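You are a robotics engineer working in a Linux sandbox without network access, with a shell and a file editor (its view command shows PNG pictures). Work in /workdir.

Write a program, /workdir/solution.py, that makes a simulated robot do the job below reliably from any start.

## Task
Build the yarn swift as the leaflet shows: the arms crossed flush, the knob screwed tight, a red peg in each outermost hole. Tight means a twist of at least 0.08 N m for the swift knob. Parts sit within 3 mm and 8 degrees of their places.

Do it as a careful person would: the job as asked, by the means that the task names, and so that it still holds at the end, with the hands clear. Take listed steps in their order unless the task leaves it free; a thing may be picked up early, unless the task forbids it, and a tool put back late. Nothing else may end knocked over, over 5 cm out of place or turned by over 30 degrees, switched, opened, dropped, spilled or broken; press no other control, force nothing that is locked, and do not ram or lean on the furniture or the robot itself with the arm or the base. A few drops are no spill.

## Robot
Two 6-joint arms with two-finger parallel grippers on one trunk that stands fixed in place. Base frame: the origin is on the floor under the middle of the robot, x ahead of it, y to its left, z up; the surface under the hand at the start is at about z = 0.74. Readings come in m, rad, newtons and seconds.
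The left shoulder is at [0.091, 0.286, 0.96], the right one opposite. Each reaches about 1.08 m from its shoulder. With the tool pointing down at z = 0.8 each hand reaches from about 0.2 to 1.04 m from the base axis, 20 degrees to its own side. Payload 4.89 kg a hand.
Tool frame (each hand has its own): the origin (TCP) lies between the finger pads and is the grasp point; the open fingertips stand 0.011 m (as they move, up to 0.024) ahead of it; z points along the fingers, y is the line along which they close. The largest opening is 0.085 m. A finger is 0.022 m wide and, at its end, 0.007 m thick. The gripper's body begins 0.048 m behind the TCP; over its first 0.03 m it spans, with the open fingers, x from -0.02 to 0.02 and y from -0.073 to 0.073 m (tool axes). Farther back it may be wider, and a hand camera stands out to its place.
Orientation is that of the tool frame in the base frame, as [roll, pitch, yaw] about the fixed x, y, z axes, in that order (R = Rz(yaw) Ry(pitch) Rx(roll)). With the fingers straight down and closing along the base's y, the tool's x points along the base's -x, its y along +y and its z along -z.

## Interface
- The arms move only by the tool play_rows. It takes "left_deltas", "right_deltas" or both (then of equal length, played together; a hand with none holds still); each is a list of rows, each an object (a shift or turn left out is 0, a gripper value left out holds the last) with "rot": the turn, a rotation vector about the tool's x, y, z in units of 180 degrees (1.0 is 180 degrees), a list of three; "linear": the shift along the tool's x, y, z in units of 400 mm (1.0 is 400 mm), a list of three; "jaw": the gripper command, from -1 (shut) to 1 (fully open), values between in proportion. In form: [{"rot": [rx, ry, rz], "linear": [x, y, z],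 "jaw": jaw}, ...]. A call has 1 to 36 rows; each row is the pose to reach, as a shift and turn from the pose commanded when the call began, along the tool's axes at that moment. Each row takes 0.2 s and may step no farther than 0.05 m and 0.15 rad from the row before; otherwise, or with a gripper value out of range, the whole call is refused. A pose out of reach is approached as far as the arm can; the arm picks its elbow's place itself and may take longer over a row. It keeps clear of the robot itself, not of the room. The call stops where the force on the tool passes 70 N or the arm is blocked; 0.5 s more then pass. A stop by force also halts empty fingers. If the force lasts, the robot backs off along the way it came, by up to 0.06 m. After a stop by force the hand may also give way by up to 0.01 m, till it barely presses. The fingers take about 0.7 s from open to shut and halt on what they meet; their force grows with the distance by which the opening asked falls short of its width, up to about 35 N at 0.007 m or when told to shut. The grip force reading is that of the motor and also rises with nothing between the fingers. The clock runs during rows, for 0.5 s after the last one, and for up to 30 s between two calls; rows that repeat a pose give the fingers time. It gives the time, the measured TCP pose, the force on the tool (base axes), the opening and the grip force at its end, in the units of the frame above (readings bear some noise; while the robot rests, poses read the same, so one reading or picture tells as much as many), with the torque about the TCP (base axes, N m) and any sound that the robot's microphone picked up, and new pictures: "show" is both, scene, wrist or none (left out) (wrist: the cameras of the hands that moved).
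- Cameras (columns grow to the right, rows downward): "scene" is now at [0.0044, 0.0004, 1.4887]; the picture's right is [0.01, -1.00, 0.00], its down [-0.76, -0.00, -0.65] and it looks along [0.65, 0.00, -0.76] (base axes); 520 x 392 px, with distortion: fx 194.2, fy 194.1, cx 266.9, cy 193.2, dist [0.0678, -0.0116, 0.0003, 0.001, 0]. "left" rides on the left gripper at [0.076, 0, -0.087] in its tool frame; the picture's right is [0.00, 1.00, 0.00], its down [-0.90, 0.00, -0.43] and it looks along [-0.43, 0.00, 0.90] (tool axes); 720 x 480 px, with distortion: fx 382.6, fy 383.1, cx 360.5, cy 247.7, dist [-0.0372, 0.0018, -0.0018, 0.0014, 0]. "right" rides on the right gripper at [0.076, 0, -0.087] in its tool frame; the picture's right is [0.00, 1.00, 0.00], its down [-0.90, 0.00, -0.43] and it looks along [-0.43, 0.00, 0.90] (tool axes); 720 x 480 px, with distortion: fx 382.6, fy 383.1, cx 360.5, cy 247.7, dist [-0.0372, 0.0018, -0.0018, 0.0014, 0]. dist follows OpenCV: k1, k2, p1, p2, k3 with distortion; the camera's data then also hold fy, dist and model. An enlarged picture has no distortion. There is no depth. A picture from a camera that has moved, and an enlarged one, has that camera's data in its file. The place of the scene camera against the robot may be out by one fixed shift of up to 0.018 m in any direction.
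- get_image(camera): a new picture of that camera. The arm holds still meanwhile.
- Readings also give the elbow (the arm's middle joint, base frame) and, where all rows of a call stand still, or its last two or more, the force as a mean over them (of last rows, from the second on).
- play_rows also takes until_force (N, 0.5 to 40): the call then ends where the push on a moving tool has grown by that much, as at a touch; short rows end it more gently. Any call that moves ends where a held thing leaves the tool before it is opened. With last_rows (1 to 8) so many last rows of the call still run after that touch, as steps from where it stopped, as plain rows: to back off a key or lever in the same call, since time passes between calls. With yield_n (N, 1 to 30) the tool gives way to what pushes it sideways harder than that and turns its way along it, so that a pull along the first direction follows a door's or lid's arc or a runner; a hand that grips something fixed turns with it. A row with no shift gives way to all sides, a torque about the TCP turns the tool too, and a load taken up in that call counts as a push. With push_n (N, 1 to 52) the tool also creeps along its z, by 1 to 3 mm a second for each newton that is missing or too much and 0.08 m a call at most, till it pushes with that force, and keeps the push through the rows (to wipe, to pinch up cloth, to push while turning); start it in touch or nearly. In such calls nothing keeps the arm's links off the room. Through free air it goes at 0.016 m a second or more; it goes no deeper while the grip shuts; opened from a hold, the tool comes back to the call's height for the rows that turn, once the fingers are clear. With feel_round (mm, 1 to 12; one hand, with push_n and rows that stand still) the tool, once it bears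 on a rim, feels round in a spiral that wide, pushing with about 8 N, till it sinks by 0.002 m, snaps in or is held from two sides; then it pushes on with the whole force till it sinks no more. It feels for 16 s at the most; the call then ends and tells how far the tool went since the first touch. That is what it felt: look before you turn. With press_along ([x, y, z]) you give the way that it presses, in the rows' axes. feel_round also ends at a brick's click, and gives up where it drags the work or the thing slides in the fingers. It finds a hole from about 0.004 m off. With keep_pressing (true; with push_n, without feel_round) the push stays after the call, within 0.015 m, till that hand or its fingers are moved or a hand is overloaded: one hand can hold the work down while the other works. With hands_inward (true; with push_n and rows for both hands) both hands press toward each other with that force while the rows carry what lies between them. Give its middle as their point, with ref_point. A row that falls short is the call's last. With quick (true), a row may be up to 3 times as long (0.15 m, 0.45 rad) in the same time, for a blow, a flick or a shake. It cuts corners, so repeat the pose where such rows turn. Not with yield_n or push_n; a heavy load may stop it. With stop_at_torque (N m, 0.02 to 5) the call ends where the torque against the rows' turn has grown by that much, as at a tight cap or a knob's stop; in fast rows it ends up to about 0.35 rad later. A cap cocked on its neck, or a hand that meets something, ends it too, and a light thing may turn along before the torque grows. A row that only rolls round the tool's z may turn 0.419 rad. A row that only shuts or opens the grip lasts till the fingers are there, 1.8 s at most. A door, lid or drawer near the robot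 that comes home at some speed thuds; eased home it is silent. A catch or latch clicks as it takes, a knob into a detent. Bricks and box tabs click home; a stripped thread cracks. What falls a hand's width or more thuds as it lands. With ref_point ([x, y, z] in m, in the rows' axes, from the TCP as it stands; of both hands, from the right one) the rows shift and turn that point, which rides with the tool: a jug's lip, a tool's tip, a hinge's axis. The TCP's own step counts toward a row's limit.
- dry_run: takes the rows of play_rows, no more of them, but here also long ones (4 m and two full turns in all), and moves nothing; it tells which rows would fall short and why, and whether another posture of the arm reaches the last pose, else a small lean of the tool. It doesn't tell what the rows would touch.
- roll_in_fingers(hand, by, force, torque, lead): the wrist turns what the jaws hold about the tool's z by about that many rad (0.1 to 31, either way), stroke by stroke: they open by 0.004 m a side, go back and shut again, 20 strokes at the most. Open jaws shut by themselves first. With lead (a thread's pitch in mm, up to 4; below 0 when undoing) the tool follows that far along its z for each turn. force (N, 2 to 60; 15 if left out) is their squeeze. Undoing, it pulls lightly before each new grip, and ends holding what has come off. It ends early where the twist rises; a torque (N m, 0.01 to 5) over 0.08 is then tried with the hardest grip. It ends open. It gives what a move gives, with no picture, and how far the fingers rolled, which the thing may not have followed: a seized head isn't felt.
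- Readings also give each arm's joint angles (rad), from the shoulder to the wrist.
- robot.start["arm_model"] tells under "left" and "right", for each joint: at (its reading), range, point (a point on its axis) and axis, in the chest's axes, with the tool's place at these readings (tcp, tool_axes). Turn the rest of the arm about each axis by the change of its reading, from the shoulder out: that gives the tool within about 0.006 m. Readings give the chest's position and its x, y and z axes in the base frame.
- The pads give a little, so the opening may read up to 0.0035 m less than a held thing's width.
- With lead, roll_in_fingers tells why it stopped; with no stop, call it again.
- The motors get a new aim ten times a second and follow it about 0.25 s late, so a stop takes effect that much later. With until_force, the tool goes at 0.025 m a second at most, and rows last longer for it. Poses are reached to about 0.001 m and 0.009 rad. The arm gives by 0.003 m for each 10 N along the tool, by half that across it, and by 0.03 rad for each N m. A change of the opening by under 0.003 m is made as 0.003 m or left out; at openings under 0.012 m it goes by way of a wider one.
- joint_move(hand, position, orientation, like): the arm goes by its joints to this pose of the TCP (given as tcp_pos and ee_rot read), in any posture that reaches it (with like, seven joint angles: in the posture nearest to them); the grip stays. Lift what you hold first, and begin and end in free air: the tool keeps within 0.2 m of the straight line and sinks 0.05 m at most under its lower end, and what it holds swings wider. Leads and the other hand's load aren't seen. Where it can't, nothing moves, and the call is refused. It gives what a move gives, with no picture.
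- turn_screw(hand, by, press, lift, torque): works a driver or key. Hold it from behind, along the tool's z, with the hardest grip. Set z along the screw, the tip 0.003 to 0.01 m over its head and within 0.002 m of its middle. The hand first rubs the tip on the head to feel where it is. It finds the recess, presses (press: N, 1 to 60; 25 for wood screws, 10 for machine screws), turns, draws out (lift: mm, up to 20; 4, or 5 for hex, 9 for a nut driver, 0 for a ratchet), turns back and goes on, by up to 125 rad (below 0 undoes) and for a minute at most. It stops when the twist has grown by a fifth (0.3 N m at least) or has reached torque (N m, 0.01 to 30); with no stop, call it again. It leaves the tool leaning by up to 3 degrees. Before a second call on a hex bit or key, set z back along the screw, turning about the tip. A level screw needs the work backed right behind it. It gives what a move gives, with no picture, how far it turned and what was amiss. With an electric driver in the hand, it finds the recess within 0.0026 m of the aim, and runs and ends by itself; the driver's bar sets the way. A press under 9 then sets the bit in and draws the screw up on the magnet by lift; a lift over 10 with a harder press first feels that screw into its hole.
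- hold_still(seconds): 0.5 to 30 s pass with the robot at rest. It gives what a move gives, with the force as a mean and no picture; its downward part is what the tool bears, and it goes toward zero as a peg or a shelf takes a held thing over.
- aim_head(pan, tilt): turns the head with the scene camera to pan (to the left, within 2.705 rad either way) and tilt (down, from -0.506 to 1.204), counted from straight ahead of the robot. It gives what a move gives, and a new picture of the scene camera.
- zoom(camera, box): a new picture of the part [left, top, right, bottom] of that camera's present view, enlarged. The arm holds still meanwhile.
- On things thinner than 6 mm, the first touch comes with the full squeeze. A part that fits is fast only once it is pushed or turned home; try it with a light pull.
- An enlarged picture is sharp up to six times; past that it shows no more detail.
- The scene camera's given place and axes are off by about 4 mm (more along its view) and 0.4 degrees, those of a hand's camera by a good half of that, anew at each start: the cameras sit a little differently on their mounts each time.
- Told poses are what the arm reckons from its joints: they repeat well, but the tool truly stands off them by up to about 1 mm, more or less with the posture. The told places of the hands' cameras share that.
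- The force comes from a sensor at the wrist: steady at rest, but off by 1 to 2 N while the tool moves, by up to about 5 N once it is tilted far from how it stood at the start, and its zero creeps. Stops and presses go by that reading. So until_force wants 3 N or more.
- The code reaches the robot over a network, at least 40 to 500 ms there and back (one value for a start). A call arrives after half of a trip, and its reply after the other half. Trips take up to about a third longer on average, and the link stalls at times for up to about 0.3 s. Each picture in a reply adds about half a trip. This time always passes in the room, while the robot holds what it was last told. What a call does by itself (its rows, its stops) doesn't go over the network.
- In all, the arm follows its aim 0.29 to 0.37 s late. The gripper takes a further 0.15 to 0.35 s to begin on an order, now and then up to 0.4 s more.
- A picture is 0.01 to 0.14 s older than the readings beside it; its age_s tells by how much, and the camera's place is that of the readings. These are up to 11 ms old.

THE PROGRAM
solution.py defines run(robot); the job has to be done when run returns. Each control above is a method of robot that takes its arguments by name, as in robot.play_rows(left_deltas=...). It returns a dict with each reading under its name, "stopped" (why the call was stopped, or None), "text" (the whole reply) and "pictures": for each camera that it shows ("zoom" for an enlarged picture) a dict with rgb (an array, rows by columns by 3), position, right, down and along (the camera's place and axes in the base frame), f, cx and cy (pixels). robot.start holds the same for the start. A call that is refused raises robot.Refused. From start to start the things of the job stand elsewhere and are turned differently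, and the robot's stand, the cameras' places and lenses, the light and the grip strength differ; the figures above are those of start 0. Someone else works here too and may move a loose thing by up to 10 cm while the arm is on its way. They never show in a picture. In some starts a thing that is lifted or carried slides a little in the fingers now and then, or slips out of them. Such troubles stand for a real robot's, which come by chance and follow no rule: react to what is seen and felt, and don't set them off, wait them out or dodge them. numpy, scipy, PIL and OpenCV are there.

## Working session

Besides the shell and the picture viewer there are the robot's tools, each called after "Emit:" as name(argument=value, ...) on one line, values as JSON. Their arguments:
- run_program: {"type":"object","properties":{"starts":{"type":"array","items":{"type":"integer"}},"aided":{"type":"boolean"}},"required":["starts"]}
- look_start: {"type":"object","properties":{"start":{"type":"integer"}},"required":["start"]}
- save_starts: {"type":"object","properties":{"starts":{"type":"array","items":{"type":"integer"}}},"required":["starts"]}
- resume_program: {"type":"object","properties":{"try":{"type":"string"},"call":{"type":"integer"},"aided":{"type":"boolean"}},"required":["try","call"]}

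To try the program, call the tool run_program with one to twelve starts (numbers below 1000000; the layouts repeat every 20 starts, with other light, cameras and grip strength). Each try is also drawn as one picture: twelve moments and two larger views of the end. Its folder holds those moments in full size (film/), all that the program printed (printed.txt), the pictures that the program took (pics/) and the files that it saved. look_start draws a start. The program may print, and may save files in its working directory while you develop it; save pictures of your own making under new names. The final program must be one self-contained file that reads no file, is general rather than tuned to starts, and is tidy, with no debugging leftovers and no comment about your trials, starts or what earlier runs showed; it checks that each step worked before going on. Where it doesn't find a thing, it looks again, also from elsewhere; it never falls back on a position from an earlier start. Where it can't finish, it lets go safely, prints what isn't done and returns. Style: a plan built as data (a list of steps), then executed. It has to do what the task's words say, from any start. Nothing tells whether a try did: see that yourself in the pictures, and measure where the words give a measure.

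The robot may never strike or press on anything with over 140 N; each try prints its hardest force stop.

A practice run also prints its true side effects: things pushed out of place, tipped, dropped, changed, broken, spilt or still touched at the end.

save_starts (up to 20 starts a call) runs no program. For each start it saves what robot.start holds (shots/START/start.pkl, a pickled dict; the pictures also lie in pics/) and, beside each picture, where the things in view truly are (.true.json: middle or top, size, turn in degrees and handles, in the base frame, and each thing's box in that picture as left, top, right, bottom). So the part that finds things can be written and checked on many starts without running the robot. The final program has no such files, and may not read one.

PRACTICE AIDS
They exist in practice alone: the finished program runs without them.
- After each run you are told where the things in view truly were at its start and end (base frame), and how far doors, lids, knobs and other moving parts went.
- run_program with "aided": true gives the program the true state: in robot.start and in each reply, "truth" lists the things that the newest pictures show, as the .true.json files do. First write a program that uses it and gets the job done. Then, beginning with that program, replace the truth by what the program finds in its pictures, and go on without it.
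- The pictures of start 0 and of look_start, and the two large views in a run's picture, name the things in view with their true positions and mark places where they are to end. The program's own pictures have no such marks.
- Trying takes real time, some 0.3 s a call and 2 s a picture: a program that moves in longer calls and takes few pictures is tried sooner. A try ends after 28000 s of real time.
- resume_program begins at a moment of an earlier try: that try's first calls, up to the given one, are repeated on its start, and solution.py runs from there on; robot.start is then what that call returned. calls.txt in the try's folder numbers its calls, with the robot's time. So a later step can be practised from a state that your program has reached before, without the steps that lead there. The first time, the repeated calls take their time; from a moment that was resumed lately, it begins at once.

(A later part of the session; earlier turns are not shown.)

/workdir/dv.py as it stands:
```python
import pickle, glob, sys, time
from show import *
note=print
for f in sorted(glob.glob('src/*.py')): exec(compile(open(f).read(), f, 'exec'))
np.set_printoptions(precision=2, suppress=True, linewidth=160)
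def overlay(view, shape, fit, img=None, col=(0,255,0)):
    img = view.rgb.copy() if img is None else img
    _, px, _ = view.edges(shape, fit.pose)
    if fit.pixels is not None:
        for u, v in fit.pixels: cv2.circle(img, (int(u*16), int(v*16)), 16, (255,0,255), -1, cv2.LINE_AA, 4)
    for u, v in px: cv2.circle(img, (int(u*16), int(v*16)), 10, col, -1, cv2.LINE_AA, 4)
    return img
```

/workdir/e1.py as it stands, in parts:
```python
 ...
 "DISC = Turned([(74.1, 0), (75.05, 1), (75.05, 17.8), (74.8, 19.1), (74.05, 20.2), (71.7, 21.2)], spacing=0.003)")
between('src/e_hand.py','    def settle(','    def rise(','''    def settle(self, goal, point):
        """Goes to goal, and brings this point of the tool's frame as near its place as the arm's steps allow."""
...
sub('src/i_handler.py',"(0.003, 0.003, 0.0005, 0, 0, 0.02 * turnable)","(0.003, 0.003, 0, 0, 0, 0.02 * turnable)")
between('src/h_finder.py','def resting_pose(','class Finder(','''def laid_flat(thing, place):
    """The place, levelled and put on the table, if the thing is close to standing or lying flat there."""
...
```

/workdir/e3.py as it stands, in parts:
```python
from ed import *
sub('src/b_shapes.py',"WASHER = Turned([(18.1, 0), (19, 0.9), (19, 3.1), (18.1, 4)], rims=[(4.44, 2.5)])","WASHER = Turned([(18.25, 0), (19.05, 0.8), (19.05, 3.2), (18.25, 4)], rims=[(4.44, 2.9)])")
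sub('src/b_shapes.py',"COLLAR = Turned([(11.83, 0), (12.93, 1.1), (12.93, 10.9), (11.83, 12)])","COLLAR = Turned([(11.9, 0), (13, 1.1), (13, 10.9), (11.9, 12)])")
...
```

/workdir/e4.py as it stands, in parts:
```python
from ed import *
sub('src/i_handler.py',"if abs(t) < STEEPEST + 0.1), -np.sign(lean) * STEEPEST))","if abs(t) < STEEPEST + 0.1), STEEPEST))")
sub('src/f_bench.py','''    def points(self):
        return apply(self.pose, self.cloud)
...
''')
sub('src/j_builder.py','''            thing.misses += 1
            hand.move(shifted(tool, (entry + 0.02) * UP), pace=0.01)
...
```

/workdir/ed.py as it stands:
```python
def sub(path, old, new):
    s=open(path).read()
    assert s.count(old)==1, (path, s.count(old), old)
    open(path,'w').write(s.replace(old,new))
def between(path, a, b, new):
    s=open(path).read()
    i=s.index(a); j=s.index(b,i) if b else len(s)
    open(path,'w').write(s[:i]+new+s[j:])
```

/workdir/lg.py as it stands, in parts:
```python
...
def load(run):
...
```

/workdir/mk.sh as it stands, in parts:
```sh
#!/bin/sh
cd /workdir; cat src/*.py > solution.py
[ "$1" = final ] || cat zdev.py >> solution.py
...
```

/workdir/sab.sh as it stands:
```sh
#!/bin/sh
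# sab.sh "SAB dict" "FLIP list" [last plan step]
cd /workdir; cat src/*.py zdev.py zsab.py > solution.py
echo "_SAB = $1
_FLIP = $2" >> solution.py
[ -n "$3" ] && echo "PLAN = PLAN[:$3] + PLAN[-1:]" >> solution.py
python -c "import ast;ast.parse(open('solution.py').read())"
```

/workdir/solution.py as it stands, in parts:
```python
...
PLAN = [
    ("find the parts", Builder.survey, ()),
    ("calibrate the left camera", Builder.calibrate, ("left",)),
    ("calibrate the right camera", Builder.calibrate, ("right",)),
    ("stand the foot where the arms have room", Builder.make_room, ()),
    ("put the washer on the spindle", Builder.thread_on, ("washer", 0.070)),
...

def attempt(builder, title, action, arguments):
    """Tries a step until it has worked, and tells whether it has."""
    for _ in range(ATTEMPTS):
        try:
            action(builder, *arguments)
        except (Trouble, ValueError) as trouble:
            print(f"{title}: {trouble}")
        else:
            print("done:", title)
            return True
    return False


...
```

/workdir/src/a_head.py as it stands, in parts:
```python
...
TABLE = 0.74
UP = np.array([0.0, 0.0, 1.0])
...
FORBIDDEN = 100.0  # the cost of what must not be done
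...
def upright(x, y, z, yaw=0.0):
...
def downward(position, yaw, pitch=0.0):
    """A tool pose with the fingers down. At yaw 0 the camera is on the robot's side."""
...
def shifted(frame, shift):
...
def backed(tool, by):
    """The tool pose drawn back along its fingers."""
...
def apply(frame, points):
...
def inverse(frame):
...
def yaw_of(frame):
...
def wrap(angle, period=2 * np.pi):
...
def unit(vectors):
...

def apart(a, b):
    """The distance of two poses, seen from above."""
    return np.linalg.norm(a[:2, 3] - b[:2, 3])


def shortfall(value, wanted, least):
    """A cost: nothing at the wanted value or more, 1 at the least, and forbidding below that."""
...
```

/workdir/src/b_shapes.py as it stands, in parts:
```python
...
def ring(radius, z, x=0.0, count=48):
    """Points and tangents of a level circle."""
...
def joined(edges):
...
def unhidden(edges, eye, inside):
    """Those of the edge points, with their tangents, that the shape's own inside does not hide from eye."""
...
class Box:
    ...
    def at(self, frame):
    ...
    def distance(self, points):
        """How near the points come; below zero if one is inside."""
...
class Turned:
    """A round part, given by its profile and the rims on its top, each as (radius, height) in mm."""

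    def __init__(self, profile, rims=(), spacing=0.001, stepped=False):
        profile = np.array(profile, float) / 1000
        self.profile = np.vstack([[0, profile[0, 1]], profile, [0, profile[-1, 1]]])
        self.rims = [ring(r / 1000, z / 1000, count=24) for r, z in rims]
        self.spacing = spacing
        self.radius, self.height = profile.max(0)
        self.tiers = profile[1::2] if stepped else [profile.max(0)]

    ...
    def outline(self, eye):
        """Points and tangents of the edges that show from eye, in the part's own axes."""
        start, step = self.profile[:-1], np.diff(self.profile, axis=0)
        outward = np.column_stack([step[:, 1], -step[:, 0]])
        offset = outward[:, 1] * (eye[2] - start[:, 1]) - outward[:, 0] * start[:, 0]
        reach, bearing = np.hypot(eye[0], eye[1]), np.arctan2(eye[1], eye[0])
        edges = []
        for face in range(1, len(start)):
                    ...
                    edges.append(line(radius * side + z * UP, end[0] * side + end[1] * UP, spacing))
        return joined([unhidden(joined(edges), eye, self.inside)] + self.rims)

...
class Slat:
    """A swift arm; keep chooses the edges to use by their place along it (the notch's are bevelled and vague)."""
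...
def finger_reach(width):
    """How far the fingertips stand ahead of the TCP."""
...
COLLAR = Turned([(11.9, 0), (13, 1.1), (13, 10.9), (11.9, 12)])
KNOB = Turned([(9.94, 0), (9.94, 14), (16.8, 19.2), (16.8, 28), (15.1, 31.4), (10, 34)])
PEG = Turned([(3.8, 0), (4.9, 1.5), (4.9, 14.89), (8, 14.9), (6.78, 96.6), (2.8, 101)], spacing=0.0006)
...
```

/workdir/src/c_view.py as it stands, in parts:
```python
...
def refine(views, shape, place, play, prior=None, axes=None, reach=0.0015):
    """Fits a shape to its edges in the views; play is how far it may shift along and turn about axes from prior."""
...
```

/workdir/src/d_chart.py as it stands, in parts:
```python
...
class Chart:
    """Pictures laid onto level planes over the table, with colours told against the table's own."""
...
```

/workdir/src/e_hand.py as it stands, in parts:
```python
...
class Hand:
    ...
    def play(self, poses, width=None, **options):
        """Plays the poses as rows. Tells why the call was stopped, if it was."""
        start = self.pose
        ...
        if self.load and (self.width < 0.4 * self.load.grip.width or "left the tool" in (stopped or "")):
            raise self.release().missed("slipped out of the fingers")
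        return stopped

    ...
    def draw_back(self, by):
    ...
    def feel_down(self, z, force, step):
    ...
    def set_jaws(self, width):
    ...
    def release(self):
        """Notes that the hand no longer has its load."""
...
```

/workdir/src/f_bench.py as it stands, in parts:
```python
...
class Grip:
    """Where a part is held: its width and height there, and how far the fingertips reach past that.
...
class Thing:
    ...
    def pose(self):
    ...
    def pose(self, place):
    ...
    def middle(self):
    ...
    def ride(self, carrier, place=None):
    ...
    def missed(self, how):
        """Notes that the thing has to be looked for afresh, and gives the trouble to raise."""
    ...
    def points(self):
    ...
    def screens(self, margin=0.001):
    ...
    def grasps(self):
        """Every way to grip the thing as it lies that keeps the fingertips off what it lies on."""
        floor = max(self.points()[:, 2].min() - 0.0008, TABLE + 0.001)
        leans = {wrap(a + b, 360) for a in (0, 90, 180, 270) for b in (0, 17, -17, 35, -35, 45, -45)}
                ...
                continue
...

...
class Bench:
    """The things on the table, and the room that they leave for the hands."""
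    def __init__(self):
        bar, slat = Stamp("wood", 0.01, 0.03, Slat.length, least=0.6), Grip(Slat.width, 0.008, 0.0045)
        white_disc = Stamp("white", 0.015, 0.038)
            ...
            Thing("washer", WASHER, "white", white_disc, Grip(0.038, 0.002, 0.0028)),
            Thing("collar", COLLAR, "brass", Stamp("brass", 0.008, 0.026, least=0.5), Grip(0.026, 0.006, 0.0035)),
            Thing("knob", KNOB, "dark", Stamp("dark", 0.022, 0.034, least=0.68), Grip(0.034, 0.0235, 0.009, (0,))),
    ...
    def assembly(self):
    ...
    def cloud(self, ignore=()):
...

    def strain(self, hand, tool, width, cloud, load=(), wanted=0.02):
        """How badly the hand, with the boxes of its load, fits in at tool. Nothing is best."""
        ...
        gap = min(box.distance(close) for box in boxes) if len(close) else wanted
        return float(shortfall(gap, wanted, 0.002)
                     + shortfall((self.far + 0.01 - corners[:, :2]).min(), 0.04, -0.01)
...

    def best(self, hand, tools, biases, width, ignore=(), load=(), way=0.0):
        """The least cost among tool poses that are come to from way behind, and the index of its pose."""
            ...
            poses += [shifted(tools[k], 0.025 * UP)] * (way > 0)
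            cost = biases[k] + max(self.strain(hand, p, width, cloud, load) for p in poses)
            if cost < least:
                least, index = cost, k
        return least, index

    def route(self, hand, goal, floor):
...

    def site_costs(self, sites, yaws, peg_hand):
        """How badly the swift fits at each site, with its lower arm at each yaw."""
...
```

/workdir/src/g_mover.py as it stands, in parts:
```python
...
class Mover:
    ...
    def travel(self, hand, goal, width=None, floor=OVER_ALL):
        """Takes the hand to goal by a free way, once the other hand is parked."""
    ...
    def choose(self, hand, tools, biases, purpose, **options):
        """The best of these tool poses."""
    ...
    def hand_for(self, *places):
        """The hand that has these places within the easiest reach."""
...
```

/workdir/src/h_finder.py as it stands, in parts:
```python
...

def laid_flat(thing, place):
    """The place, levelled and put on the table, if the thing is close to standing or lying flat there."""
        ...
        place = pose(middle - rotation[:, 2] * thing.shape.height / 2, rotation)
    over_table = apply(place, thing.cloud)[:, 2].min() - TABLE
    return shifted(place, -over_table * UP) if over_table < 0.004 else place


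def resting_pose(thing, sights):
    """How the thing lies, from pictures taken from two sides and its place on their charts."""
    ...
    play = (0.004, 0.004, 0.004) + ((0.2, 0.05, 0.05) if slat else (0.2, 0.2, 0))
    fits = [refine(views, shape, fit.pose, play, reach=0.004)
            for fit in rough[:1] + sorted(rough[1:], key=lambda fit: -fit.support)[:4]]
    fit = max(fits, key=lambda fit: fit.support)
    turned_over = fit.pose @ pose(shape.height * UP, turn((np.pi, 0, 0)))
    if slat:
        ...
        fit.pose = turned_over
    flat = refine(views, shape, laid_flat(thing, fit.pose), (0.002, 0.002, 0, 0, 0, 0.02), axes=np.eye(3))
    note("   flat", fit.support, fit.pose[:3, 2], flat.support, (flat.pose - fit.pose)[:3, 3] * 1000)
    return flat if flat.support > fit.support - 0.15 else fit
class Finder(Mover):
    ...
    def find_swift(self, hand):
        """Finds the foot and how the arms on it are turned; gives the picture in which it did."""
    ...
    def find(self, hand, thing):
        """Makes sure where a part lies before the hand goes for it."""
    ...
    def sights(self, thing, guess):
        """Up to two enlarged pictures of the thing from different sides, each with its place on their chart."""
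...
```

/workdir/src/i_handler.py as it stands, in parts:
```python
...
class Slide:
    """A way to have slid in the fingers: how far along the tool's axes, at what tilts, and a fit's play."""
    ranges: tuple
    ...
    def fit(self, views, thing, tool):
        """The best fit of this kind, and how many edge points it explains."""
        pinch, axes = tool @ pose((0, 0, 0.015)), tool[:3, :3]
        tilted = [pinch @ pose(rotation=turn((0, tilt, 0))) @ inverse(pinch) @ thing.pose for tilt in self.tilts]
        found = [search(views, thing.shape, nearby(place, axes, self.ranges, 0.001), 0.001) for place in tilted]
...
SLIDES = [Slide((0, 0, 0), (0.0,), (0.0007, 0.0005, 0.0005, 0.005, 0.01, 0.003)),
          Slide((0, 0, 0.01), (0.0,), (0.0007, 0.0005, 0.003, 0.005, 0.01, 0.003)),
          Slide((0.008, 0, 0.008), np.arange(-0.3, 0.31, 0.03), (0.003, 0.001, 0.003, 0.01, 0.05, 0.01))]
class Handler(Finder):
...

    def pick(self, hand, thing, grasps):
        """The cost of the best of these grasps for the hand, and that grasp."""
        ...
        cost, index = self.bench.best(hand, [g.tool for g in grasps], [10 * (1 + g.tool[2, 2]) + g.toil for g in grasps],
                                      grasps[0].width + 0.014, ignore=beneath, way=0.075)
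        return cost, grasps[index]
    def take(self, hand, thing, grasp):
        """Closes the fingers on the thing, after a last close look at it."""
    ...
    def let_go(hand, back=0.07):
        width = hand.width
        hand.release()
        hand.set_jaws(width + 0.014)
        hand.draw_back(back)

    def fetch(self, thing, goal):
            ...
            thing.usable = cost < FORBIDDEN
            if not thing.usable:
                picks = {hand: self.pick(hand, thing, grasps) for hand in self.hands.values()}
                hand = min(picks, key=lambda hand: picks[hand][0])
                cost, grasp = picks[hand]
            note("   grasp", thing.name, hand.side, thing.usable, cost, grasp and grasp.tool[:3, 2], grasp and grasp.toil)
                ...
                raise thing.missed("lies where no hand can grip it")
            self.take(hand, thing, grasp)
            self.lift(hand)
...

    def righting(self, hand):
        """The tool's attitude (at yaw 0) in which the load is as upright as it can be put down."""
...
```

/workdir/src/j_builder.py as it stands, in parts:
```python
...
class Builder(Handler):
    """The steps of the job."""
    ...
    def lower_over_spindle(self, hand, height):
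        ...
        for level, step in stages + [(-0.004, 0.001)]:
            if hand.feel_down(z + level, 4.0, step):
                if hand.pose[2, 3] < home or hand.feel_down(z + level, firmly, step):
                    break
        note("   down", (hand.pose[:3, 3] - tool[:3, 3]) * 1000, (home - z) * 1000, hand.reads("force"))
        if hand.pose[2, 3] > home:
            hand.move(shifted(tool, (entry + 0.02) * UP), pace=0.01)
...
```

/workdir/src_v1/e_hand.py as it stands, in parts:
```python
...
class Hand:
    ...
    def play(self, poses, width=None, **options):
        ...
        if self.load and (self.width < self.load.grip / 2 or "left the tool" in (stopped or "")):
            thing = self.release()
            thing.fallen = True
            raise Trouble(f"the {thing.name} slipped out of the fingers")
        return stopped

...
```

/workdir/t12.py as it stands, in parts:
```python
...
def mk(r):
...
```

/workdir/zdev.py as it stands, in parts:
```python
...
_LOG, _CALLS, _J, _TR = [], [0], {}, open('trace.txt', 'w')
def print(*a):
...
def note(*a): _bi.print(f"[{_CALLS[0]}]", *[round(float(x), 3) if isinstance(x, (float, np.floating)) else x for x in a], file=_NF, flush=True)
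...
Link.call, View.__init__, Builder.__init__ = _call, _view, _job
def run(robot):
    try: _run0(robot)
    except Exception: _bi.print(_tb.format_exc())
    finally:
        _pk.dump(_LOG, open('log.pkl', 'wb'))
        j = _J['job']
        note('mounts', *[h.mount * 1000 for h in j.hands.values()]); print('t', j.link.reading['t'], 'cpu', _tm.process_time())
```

View /workdir/pics/a.png

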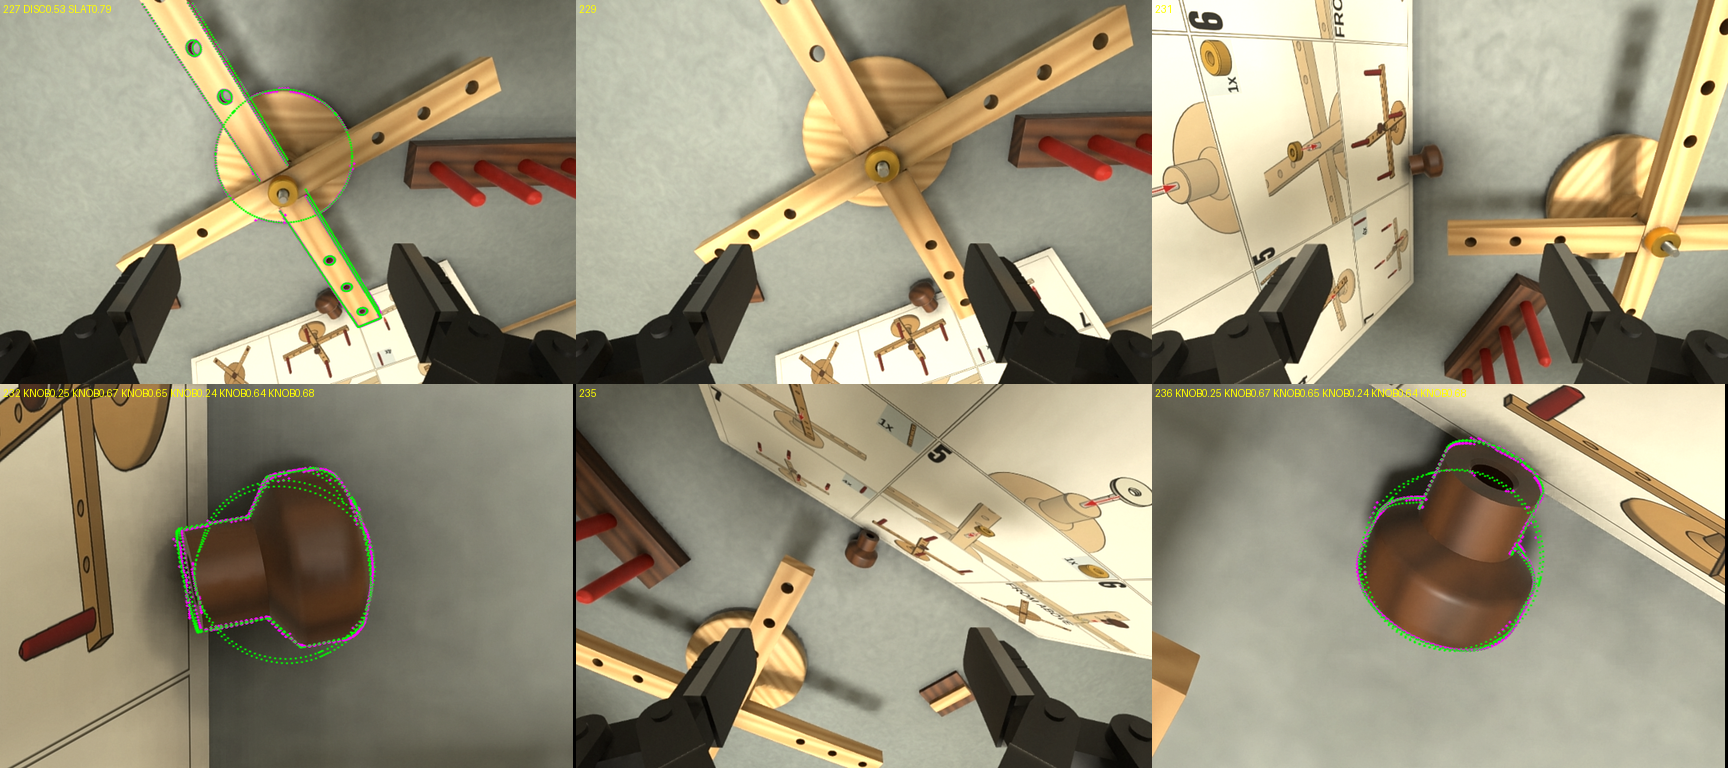

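```bash
cd /workdir; python - <<'E'
from ed import *
sub('zdev.py',"def run(robot):\n",'''_STATES, _attempt0 = {}, attempt
def _state(j):
    key = lambda c: c and (c.side if isinstance(c, Hand) else c.name)
    s = j.link.robot.start if '_START' not in globals() else _START
    start = {k: v for k, v in s.items() if k not in ('pictures', 'text', 'truth')}
    start['pictures'] = {k: dict(p, rgb=p['rgb'].shape) for k, p in s['pictures'].items()}
    plain = lambda o: {k: v for k, v in vars(o).items() if isinstance(v, (bool, int, float, np.bool_, np.ndarray)) and k != 'cloud'}
    return dict(start=start, reading={k: v for k, v in j.link.reading.items() if k not in ('pictures', 'text', 'truth', 'arm_model')}, job=plain(j), bench=plain(j.bench), step=_J.get('step'),
                things={n: (key(t.carrier), plain(t)) for n, t in j.bench.things.items()}, hands={n: (key(h.load), plain(h)) for n, h in j.hands.items()})
def _restore(st, robot=None):
    global _START
    _START = dict(st['start'], pictures={k: dict(p, rgb=np.zeros(p['rgb'], 'u1')) for k, p in st['start']['pictures'].items()})
    j = Builder(type('R', (), dict(start=_START, Refused=Exception)))
    if robot: j.link.robot = robot
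    j.link.reading.update(st['reading']); vars(j).update(st['job']); vars(j.bench).update(st['bench'])
    for n, (c, d) in st['things'].items(): vars(j.bench[n]).update(d); j.bench[n].carrier = c and (j.hands.get(c) or j.bench[c])
    for n, (l, d) in st['hands'].items(): vars(j.hands[n]).update(d); j.hands[n].load = l and j.bench[l]
    return j
def attempt(builder, title, action, arguments):
    _J['step'] = title
    def act(b, *a):
        _STATES[_CALLS[0]] = _pk.dumps(_state(b))
        return action(b, *a)
    return _attempt0(builder, title, act, arguments)
def run(robot):
''')
sub('zdev.py',"        _pk.dump(_LOG, open('log.pkl', 'wb'))\n","        _pk.dump(_LOG, open('log.pkl', 'wb')); _pk.dump(_STATES, open('states.pkl', 'wb'))\n")
E
cat > res.py <<'E'
# res.py RUN CALL [n steps]: builds a solution.py that resumes from a saved state (CALL must be the call at which a step attempt began)
import sys,glob,pickle,base64,zlib,subprocess
S=pickle.load(open(glob.glob(f'runs/{sys.argv[1]}*/states.pkl')[0],'rb')); c=int(sys.argv[2])
if c not in S: sys.exit(f'states at {list(S)}')
subprocess.run('./mk.sh',stdout=subprocess.DEVNULL)
open('solution.py','a').write(f'''
import base64, zlib
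def _run0(robot):
    st = _pk.loads(zlib.decompress(base64.b64decode({base64.b64encode(zlib.compress(S[c]))!r})))
    b = _restore(st, robot); _CALLS[0] = {c}
    k = [s[0] for s in PLAN].index(st['step'])
    for step in PLAN[k:-1][:{int(sys.argv[3]) if len(sys.argv)>3 else 99}]:
        if not attempt(b, *step): print('NOT DONE', step[0]); break
    attempt(b, *PLAN[-1])
''')
E
cat > st.py <<'E'
from lg import *
_z=open('zdev.py').read(); exec(_z[_z.index('def _restore'):_z.index('def attempt(')])
def state(run,call):
    S=pickle.load(open(glob.glob(f'runs/{run}*/states.pkl')[0],'rb'))
    if call not in S: sys.exit(f'states at {list(S)}')
    return _restore(pickle.loads(S[call]))
E
python - <<'E'
from ed import *
sub('src/e_hand.py','''            raise self.release().missed("slipped out of the fingers")
''','''            thing = self.release()
            self.set_jaws(thing.grip.width + 0.014)  # or they would close on whatever is there
            raise thing.missed("slipped out of the fingers")
''')
sub('src/f_bench.py',"TABLE + 0.001)","TABLE + 0.0003)")
sub('src/j_builder.py','''            if hand.feel_down(z + level, 4.0, step):
                if hand.pose''','''            if hand.feel_down(z + level, 4.0, step):
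                if abs(hand.width - thing.grip.width) > 0.004:
                    self.let_go(hand)
                    raise thing.missed("tipped in the fingers")
                if hand.pose''')
sub('src/i_handler.py','''        width = hand.width
        hand.release()
        hand.set_jaws(width + 0.014)
''','''        width = max(hand.width, hand.release().grip.width)
        hand.set_jaws(width + 0.014)
''')
E
grep -vE "in hand|sight|disc|cross|twist|roll |hole|entry|flat|thread|notch|calib" runs/029_start65/notes.txt | sed -n '/SABOTAGE washer/,/\[440\]/p' | cut -c1-150 | sed 's/  */ /g'
```

```text
[62] SABOTAGE washer 0.39 0.02 0.03 [ 0.558 -0.099 0.88 ]
[63] SOUND heard: thud
[64] put the washer on the spindle: the washer slipped out of the fingers
[74] located washer 0.884 [ 0.55 -0.104 0.74 ] [ 0. -0. 1.]
[74] grasp washer right True 0.048 [-0. 0. -1.] 0.0
[77] close look washer 0.959 [-0.353 -0.246 0. ]
[87] STOP play_rows stopped in row 9 (right hand): the held thing left the tool; the commanded pose is now the measured one
[87] SOUND heard: thud
[87] put the washer on the spindle: the washer slipped out of the fingers
[97] located washer 0.694 [ 0.509 -0.03 0.763] [ 0. -0. 1.]
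[97] grasp washer right True 0.73 [-0. 0. -1.] 0.0
[101] close look washer 0.762 [ 0.242 -0.42 0. ]
[107] put the washer on the spindle: the washer is not between the fingers
[118] located washer 0.755 [ 0.521 -0.031 0.762] [ 0. -0. 1.]
[118] grasp washer right True 0.496 [-0. 0. -1.] 0.0
[121] close look washer 0.701 [-0.293 -0.564 0. ]
[126] STOP play_rows stopped in row 3 (right hand): the held thing left the tool; the commanded pose is now the measured one
[128] put the washer on the spindle: the washer is not between the fingers
[139] located washer 0.969 [ 0.519 -0.047 0.752] [ 0.257 -0.634 0.729]
[139] grasp washer right True 2.099 [-0.099 0.444 -0.89 ] 0.0
[142] close look washer 0.993 [-0.625 0.197 0. ]
[159] down [0.278 0.074 0.942] 6.52 [ 0.6 -0.1 0. ]
[162] confirm washer 0.871 [0.458 0.14 0.241]
[162] done: put the washer on the spindle
[165] grasp lower arm left True 0.033 [ 0. 0. -1.] 0.0
[168] close look lower arm 0.941 [0.312 0.667 0. ]
[182] down [ 0.125 -0.531 -0.29 ] 2.5 [ 0.4 -0.6 1.1]
[185] confirm lower arm 0.622 [ 0.847 -0.583 -0.031]
[188] grasp upper arm right True 0.095 [ 0. 0. -1.] 0.0
[191] close look upper arm 0.983 [ 0.829 -0.325 0. ]
[206] down [-0.096 0.358 -0.186] 2.5 [0. 0.2 0.7]
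[209] confirm upper arm 0.783 [-0.167 -0.077 -0.36 ]
[211] grasp collar right True 0.001 [ 0. 0. -1.] 0.0
[214] close look collar 0.802 [ 0.344 -0.806 0. ]
[221] SABOTAGE collar 0.64 -0.02 0.02 [ 0.523 -0.086 0.891]
[222] SOUND heard: thud
[223] put on the collar: the collar slipped out of the fingers
[236] located collar 0.903 [ 0.533 -0.087 0.74 ] [-0. -0. 1.]
[236] grasp collar right False 2.187 [ 0.428 0.381 -0.819] 0.0
[239] close look collar 0.943 [-0.4 -0.718 0. ]
[244] draw out [-0.03 0.001 0. ]
[247] put down collar [ 0.44 -0.16 0.766] [ 0.493 0.285 -0.822] [ 0.001 -0.001 1. ]
[260] located collar 0.782 [ 0.446 -0.157 0.74 ] [0. 0. 1.]
[260] grasp collar right True 0.0 [-0. -0. -1.] 0.0
[263] close look collar 0.812 [-0.588 -0.716 0. ]
[280] down [ 0.209 0.678 -0.38 ] 2.5 [0.8 0.9 1. ]
[283] confirm collar 0.802 [ 0.038 0.68 -0.007]
[283] done: put on the collar
[285] grasp knob right True 0.0 [ 0. 0. -1.] 0.0
[288] close look knob 0.953 [-1.412 -1.366 0. ]
[295] SABOTAGE knob 0.36 -0.08 0.05 [ 0.47 -0.218 0.898]
[296] SOUND heard: thud
[297] screw the knob tight: the knob slipped out of the fingers
[307] located knob 0.707 [ 0.421 -0.168 0.726] [-0.077 -0.097 0.992]
[307] grasp knob right True 0.078 [ 0.077 0.097 -0.992] 0.0
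[310] close look knob 0.69 [ 0.273 -0.493 0. ]
[321] down [ 0.253 0.506 -4.201] 2.5 [ 1.2 0.3 -0.2]
[322] STOP roll_in_fingers the grip shut on nothing
[325] confirm knob 0.36 [ 2.552 -0.347 -9.847]
[325] screw the knob tight: the knob does not sit in its place
[334] located knob 0.604 [0.53 0.053 0.846] [-0.879 -0.476 0.027]
[334] grasp knob right False 2.207 [ 0.485 0.263 -0.834] 0.0
[337] close look knob 0.644 [ 0.427 -0.049 0. ]
[342] put down knob [ 0.44 -0.2 0.772] [-0.711 0.41 -0.571] [-0.001 -0.001 1. ]
[354] located knob 0.821 [ 0.432 -0.195 0.74 ] [-0.078 0.035 0.996]
[354] grasp knob right True 0.037 [ 0.078 -0.035 -0.996] 0.0
[357] close look knob 0.938 [-0.17 -0.633 0. ]
[369] down [-0.641 0.064 -0.318] 2.5 [0.6 1.2 0.3]
[379] confirm knob 0.935 [-0.143 -0.896 -0.129]
[422] done: screw the knob tight
[425] grasp first peg left True 0.027 [ 0. 0. -1.] 0.0
[427] close look first peg 0.729 [-2.488 -1.544 0. ]
[438] SABOTAGE first peg 0.86 -0.08 0.03 [0.403 0.171 0.925]
[440] set the first peg: the first peg slipped out of the fingers
```

```bash
cd /workdir; python lg.py 029_start65 -c 304,307,310,316,317,354,486,495,503,521,522,593; grep -E "^\[(31[5-9]|45[0-9]|46[0-9]|47[1-9]|48[0-9]|49[0-9]|50[0-3]|51[4-9]|52[0-5]|53[7-9]|5[4-6][0-9])\]" runs/029_start65/notes.txt | grep -vE "sight|disc|cross|flat" | cut -c1-120 | sed 's/  */ /g'
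```

```text
[318] in hand knob 0.62 [ 0.242 -0.239 -0.219] [ 0.336 12.606 -0.002]
[318] in hand knob 0.62 [ 0.397 -0.227 -0.59 ] [-0.373 11.102 -0.002]
[318] in hand knob 0.73 [-0.153 -0.383 -8.315] [ 0.171 -163.102 0.018]
[318] thread 1.0 [ 0.107 -0.632 0. ]
[450] located first peg 0.678 [0.438 0.194 0.748] [ 0.922 0.387 -0.014]
[450] grasp first peg right False 2.674 [-0.282 -0.118 -0.952] 1.765
[454] close look first peg 0.883 [-0.209 -1.087 0. ]
[458] put down first peg [ 0.44 -0.24 0.768] [ 0. 0.294 -0.956] [-0.003 -1. 0. ]
[471] located first peg 0.864 [ 0.44 -0.18 0.749] [ 0.009 -1. -0.021]
[471] grasp first peg right True 3.136 [-0.007 0.722 -0.692] 0.0
[475] close look first peg 0.929 [-0.307 0.597 0. ]
[486] in hand first peg 0.46 [0.145 0.164 0.766] [-4.034 9.262 1.468]
[486] in hand first peg 0.63 [-0.089 -0.121 5.415] [-0.394 9.133 0.147]
[486] in hand first peg 0.69 [-2.177 0.151 8.209] [ -3.561 -66.344 3.336]
[486] SLID first peg 0.628 [-0.089 -0.121 5.415] [0. 0.009 0. ]
[486] hole 0.95 [-0.007 -0.632 -0.385]
[489] entry [ 0.125 0.127 -3.395] [0.9 0.9 0.9]
[490] set the first peg: the first peg missed its hole
[495] in hand first peg 0.53 [ 0.536 -0.116 -0.71 ] [ -1.72 -16.05 0.616]
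[495] in hand first peg 0.57 [ 0.124 -0.102 5.916] [-1.643 0.087 0.603]
[495] in hand first peg 0.66 [ 1.209 -0.188 5.169] [ 4.36 67.43 -4.756]
[495] SLID first peg 0.664 [ 1.209 -0.188 5.169] [-0.006 0.067 0. ]
[495] hole 0.943 [ 0.138 -0.576 -0.378]
[499] entry [ 0.139 0.039 -1.466] [1.5 0.7 0.8]
[500] home -1.248 [1.6 0.8 2.5]
[503] confirm first peg 0.158 [-1.043 2.085 -2.568]
[503] set the first peg: the first peg does not sit in its place
[514] located first peg 0.798 [0.401 0.116 0.749] [-0.998 0.063 -0.018]
[514] grasp first peg left True 3.719 [ 0.718 -0.046 -0.694] 0.0
[520] close look first peg 0.876 [ 1.149 -0.038 0. ]
[524] draw out [-0.264 -0.143 0. ]
[525] set the first peg: the first peg slipped out of the fingers
[537] located first peg 0.826 [0.399 0.113 0.748] [-0.997 0.069 -0.017]
[537] grasp first peg left True 3.706 [ 0.717 -0.05 -0.695] 0.0
[543] close look first peg 0.897 [1.045 0.123 0. ]
[550] draw out [-0.264 -0.143 0. ]
[560] in hand first peg 0.7 [-0.897 0.637 -0.206] [-2.307 9.031 0.843]
[560] in hand first peg 0.65 [-0.299 0.637 -1.985] [-0.55 5.046 0.204]
[560] in hand first peg 0.76 [-1.139 0.643 1.139] [-3.001 41.992 3.114]
[560] hole 0.941 [ 0.532 0.761 -0.445]
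[563] entry [-1.089 -0.46 0.098] [-0.5 -0.3 2.3]
[564] home -1.176 [-1.2 -0.6 2.5]
[567] confirm first peg 0.59 [-1.178 -0.037 -1.493]
[567] done: set the first peg
```

View /workdir/pics/a.png

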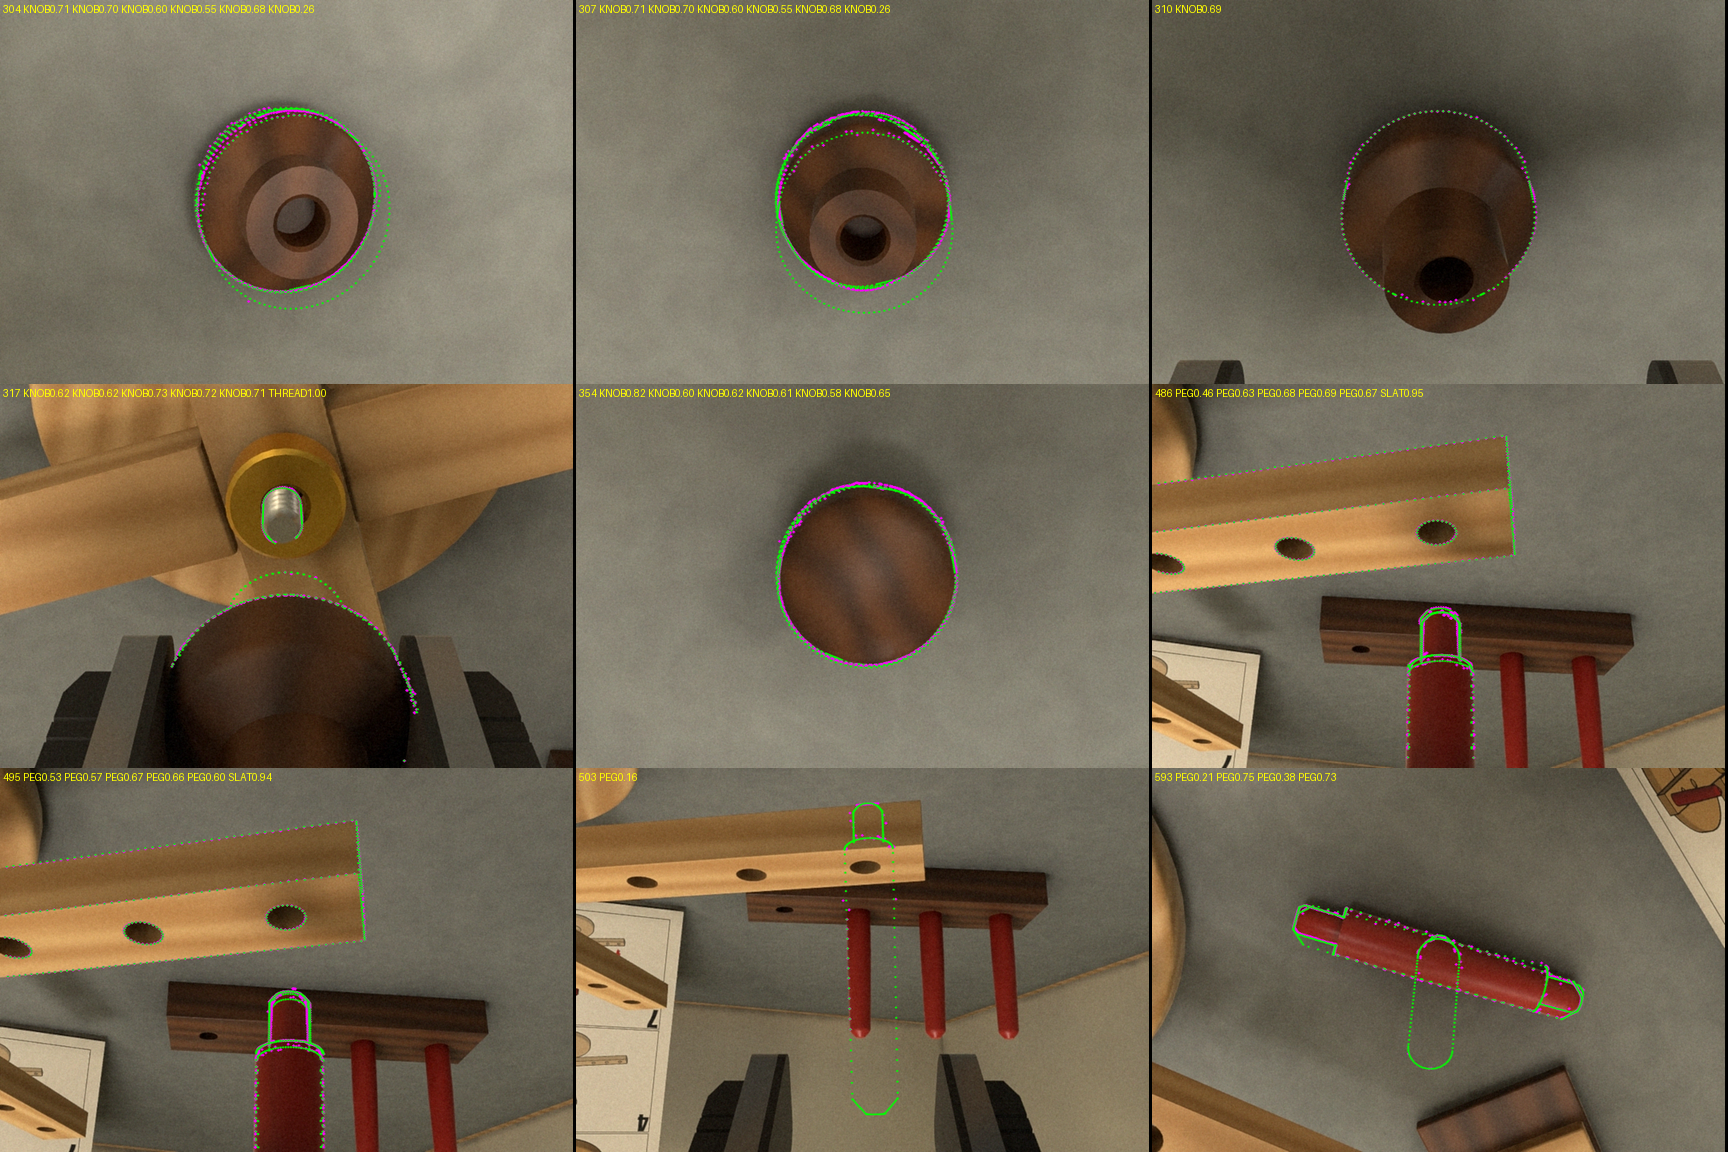

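```bash
cd /workdir; python - <<'E'
from ed import *
B,H,I='src/b_shapes.py','src/h_finder.py','src/i_handler.py'
sub(B,'"""A round part, given by its profile and the rims on its top, each as (radius, height) in mm."""','"""A round part, given by its profile and the rims on its top or bottom face, as (radius, height) in mm."""')
sub(B,'''        return joined([unhidden(joined(edges), eye, self.inside)] + self.rims)''','''        rims = [rim for rim in self.rims if (eye[2] < 0 if rim[0][0, 2] == 0 else eye[2] > self.height)]
        return joined([unhidden(joined(edges), eye, self.inside)] + rims)''')
sub(B,"ring(r / 1000, z / 1000, count=24) for r, z in rims","ring(r / 1000, z / 1000, count=int(5.5 * r)) for r, z in rims")
sub(B,"(15.1, 31.4), (10, 34)])","(15.1, 31.4), (10, 34)], rims=[(4.4, 0), (9.9, 0)])")
between(H,"    fits = [refine(views, shape, fit.pose, play, reach=0.004)","    turned_over =",'''    fits = [refine(views, shape, fit.pose, play, reach=0.004)
            for fit in rough[:2] + sorted(rough[2:], key=lambda fit: -fit.support)[:4]]
    fit = max(fits, key=lambda fit: fit.support - 50 * max(-0.002 - over_table(thing, fit.pose), 0))
''')
sub(H,'''    over_table = apply(place, thing.cloud)[:, 2].min() - TABLE
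    return shifted(place, -over_table * UP) if over_table < 0.004 else place
''','''    height = over_table(thing, place)
    return shifted(place, -height * UP) if height < 0.004 else place
''')
sub(H,'''def laid_flat(''','''def over_table(thing, place):
    return apply(place, thing.cloud)[:, 2].min() - TABLE


def laid_flat(''')
sub(H,"(0.002, 0.002, 0, 0, 0, 0.02), axes=np.eye(3))\n","(0.002, 0.002, 0, 0, 0, 0.02), axes=np.eye(3), reach=0.003)\n")
sub(I,'''        pinch, axes = tool @ pose((0, 0, 0.015)), tool[:3, :3]
''','''        pinch, ahead = tool @ pose((0, 0, 0.015)), unit(np.cross(tool[:3, 1], UP))
        axes = np.column_stack([ahead, tool[:3, 1], np.cross(ahead, tool[:3, 1])])
''')
sub(I,'how far along the tool\'s axes, at what tilts','how far ahead, across and upward, at what tilts')
E
cat > t28.py <<'E'
from t12 import *
L=load('029_start65'); by={r['call']:r for r in L}
def tr(r,name,near): return min((np.array(t['centre']) for t in r['truth'] if name in t['name']),key=lambda c:np.linalg.norm(c-near))
B=Bench()
for c in (486,495,560):
    v0,s,T,w,l=mk(by[c-1]); v1=mk(by[c])[0]; t=B['first peg']; t.ride(None,T@l[1])
    c0=tr(by[c-1],'red',t.middle); print(c,'prior err',(t.middle-c0)*1000, 'tool z',T[:3,2])
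    for sl in SLIDES:
        f,n=sl.fit([v0,v1],t,T); print('   ',round(f.support,2),int(n),(apply(f.pose,(0,0,.0505))-c0)*1000,f.pose[:3,2])
for a,b in ((304,307),(351,354),(331,334)):
    if a not in by: print('no',a,[c for c in by if b-6<c<b]); continue
    t=B['knob']; sights=[]
    for c in (a,b):
        v=mk(by[c])[0]; p=by[c]['fits'][0]['pose']; sights.append((v,Chart([v],tr(by[c],'knob',p[:3,3])[:2]-.1,tr(by[c],'knob',p[:3,3])[:2]+.1).find(t.stamp,level=.09*(a==331))[0][1]))
    f=resting_pose(t,sights); print(b,f.support,f.pose[:3,3]*1000,f.pose[:3,2],tr(by[b],'knob',p[:3,3]))
E
python t28.py
```

```text
486 prior err [ 0.13 -0.46  1.82] tool z [ 0.64  0.31 -0.7 ]
    0.52 136 [1.43 0.11 1.01] [ 0.01 -0.    1.  ]
    0.67 177 [ 0.26 -0.55  0.06] [-0. -0.  1.]
    0.68 191 [ 4.15  1.4  -2.66] [-0.06 -0.03  1.  ]
495 prior err [3.99 1.71 0.37] tool z [ 0.65  0.31 -0.7 ]
    0.53 147 [2.47 0.75 0.53] [-0.02 -0.01  1.  ]
    0.62 174 [ 4.22  1.68 -1.96] [ 0. -0.  1.]
    0.64 185 [ 9.96  4.57 -4.47] [0.05 0.03 1.  ]
560 prior err [-0.01  0.44 -1.23] tool z [ 0.65  0.29 -0.71]
    0.71 171 [ 0.78  1.32 -0.51] [ 0.01 -0.    1.  ]
    0.69 168 [ 0.11  1.07 -0.2 ] [ 0. -0.  1.]
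    0.75 185 [ 3.21  2.29 -1.35] [0.03 0.   1.  ]
   flat 0.8181913116123642 [ 0.    0.01 -1.  ] 0.6885952902519168 [-0.02 -0.05  0.99]
307 0.6885952902519168 [ 418.55 -170.33  773.99] [ 0.  0. -1.] [ 0.42 -0.17  0.76]
   flat 0.8200138384362567 [-0.08  0.04  1.  ] 0.6991869918699187 [-1.94  0.9   0.39]
354 0.6991869918699187 [ 430.42 -194.4   739.99] [-0.  0.  1.] [ 0.43 -0.2   0.76]
   flat 0.0 [0. 0. 1.] 0.0 [0. 0. 0.]
334 0.0 [413.65 -56.31 833.38] [0. 0. 1.] [0.51 0.04 0.85]
```

```bash
cd /workdir; python - <<'E'
from ed import *
F,H,I,J='src/f_bench.py','src/h_finder.py','src/i_handler.py','src/j_builder.py'
sub(H,"(0.002, 0.002, 0, 0, 0, 0.02), axes=np.eye(3), reach=0.003)\n","(0.002, 0.002, 0.001, 0, 0, 0.02), axes=np.eye(3), reach=0.003)\n    flat.pose = laid_flat(thing, flat.pose)\n")
sub(F,"Grip(Slat.width, 0.008, 0.0045)","Grip(Slat.width, 0.008, 0.006)")
sub(F,"Grip(0.026, 0.006, 0.0035)","Grip(0.026, 0.006, 0.004)")
sub(F,"def strain(self, hand, tool, width, cloud, load=(), wanted=0.02):","def strain(self, hand, tool, width, cloud, load=(), wanted=0.02, margin=0.002):")
sub(F,"shortfall(gap, wanted, 0.002)","shortfall(gap, wanted, margin)")
sub(F,"ignore=(), load=(), way=0.0):","ignore=(), load=(), way=0.0, margin=0.002):")
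sub(F,'''            cost = biases[k] + max(self.strain(hand, p, width, cloud, load) for p in poses)
''','''            cost = biases[k]
            for tool in poses:
                if cost < min(least, FORBIDDEN):
                    cost = max(cost, biases[k] + self.strain(hand, tool, width, cloud, load, margin=margin))
''')
sub(F,'''    def site_costs(self, sites, yaws, peg_hand):''','''    def clearing_spin(self, thing, peg_hand):
        """The angle by which the swift's arms are best spun to give room to a part that lies near them."""
        arms, foot = self.arms(), self["foot"].pose
        angles = np.arange(-12, 13) * 0.08
        costs = self.site_costs(foot[None, :2, 3], yaw_of(arms[0].pose) + angles, peg_hand)[0][0] + 0.5 * np.abs(angles)
        others, raised = self.cloud(self.assembly()), thing.points() * (1, 1, 0) + arms[0].middle[2] * UP
        for k, angle in enumerate(angles):
            boxes = [box.at(spin_about(foot, angle)) for arm in arms for box in arm.screens(0.0)]
            costs[k] += 3 * shortfall(min(box.distance(raised) for box in boxes), 0.1, -0.02)
            if angle and min(box.distance(others) for box in boxes) < 0.012:
                costs[angles / angle >= 1] = np.inf
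        return angles[np.argmin(costs)]

    def site_costs(self, sites, yaws, peg_hand):''')
sub('src/a_head.py','''def apart(a, b):''','''def spin_about(place, angle):
    """The motion that turns things round the upright through place."""
    return place @ upright(0, 0, 0, angle) @ inverse(place)


def apart(a, b):''')
sub(I,"def pick(self, hand, thing, grasps):","def pick(self, hand, thing, grasps, margin=0.002):")
sub(I,"ignore=beneath, way=0.075)","ignore=beneath, way=0.075, margin=margin)")
between(I,'''            if not thing.usable:
                picks =''','''            self.take(hand, thing, grasp)''','''            if not thing.usable:
                hand, grasp = self.pick_anyhow(thing, grasps)
            note("   grasp", thing.name, hand.side, thing.usable, cost, grasp.tool[:3, 2], grasp.toil)
''')
sub(I,'''    def righting(self, hand):''','''    def pick_anyhow(self, thing, grasps):
        """A hand and a grasp for a part that lies badly; the arms are spun away from it before a tight one is tried."""
        for margin in (0.002, -0.001, -0.003):
            picks = {hand: self.pick(hand, thing, grasps, margin) for hand in self.hands.values()}
            hand = min(picks, key=lambda hand: picks[hand][0])
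            note("   anyhow", margin, [p[0] for p in picks.values()])
            if picks[hand][0] < FORBIDDEN:
                return hand, picks[hand][1]
            angle = self.bench.arms() and self.bench.clearing_spin(thing, self.hand_for(self.bench["block"].pose))
            if angle and abs(angle) > 0.1:
                self.spin_arms(angle)
                raise thing.missed("lay too near the swift's arms")
        raise thing.missed("lies where no hand can grip it")

    def spin_arms(self, angle):
        """Takes one of the swift's arms between the fingers and turns it round the spindle."""
        bench, foot = self.bench, self.bench["foot"].pose
        hand, opening = self.hand_for(foot), Slat.width + 0.02
        tools = [arm.pose @ downward((x, 0, 0.005 + finger_reach(Slat.width)), yaw)
                 for arm, x, yaw in product(bench.arms(), (-0.09, 0.09), (0, np.pi))]
        ends = [bench.strain(hand, spin_about(foot, angle) @ tool, opening, bench.cloud(bench.assembly())) for tool in tools]
        tool = self.choose(hand, tools, ends, "spin the arms", width=opening, ignore=bench.arms(), way=0.05)
        note("   spin", angle, tool[:3, 3])
        self.travel(hand, backed(tool, 0.05), opening)
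        if not hand.feel_down(tool[2, 3], 3.0, 0.003):
            hand.set_jaws(Slat.width + 0.004)
            hand.play([spin_about(foot, angle * k / 30) @ tool for k in (*range(1, 31), 30)], until_force=5.0)
            bench["lower arm"].pose = hand.pose @ inverse(tool) @ bench["lower arm"].pose
            hand.set_jaws(opening)
        hand.draw_back(0.07)
        self.find_swift(hand)

    def righting(self, hand):''')
sub(I,'''            bench["lower arm"].pose = hand.pose @ inverse(tool) @ bench["lower arm"].pose
''','''            lower = bench["lower arm"]
            lower.pose = spin_about(foot, wrap(yaw_of(hand.pose) - yaw_of(tool))) @ lower.pose
''')
E
./sab.sh "{n:((0.3,1),(0,0.1),(0,0.1)) for n in ['washer','collar','knob','first peg','second peg']}" "[]"
```

```text
(no output)
```

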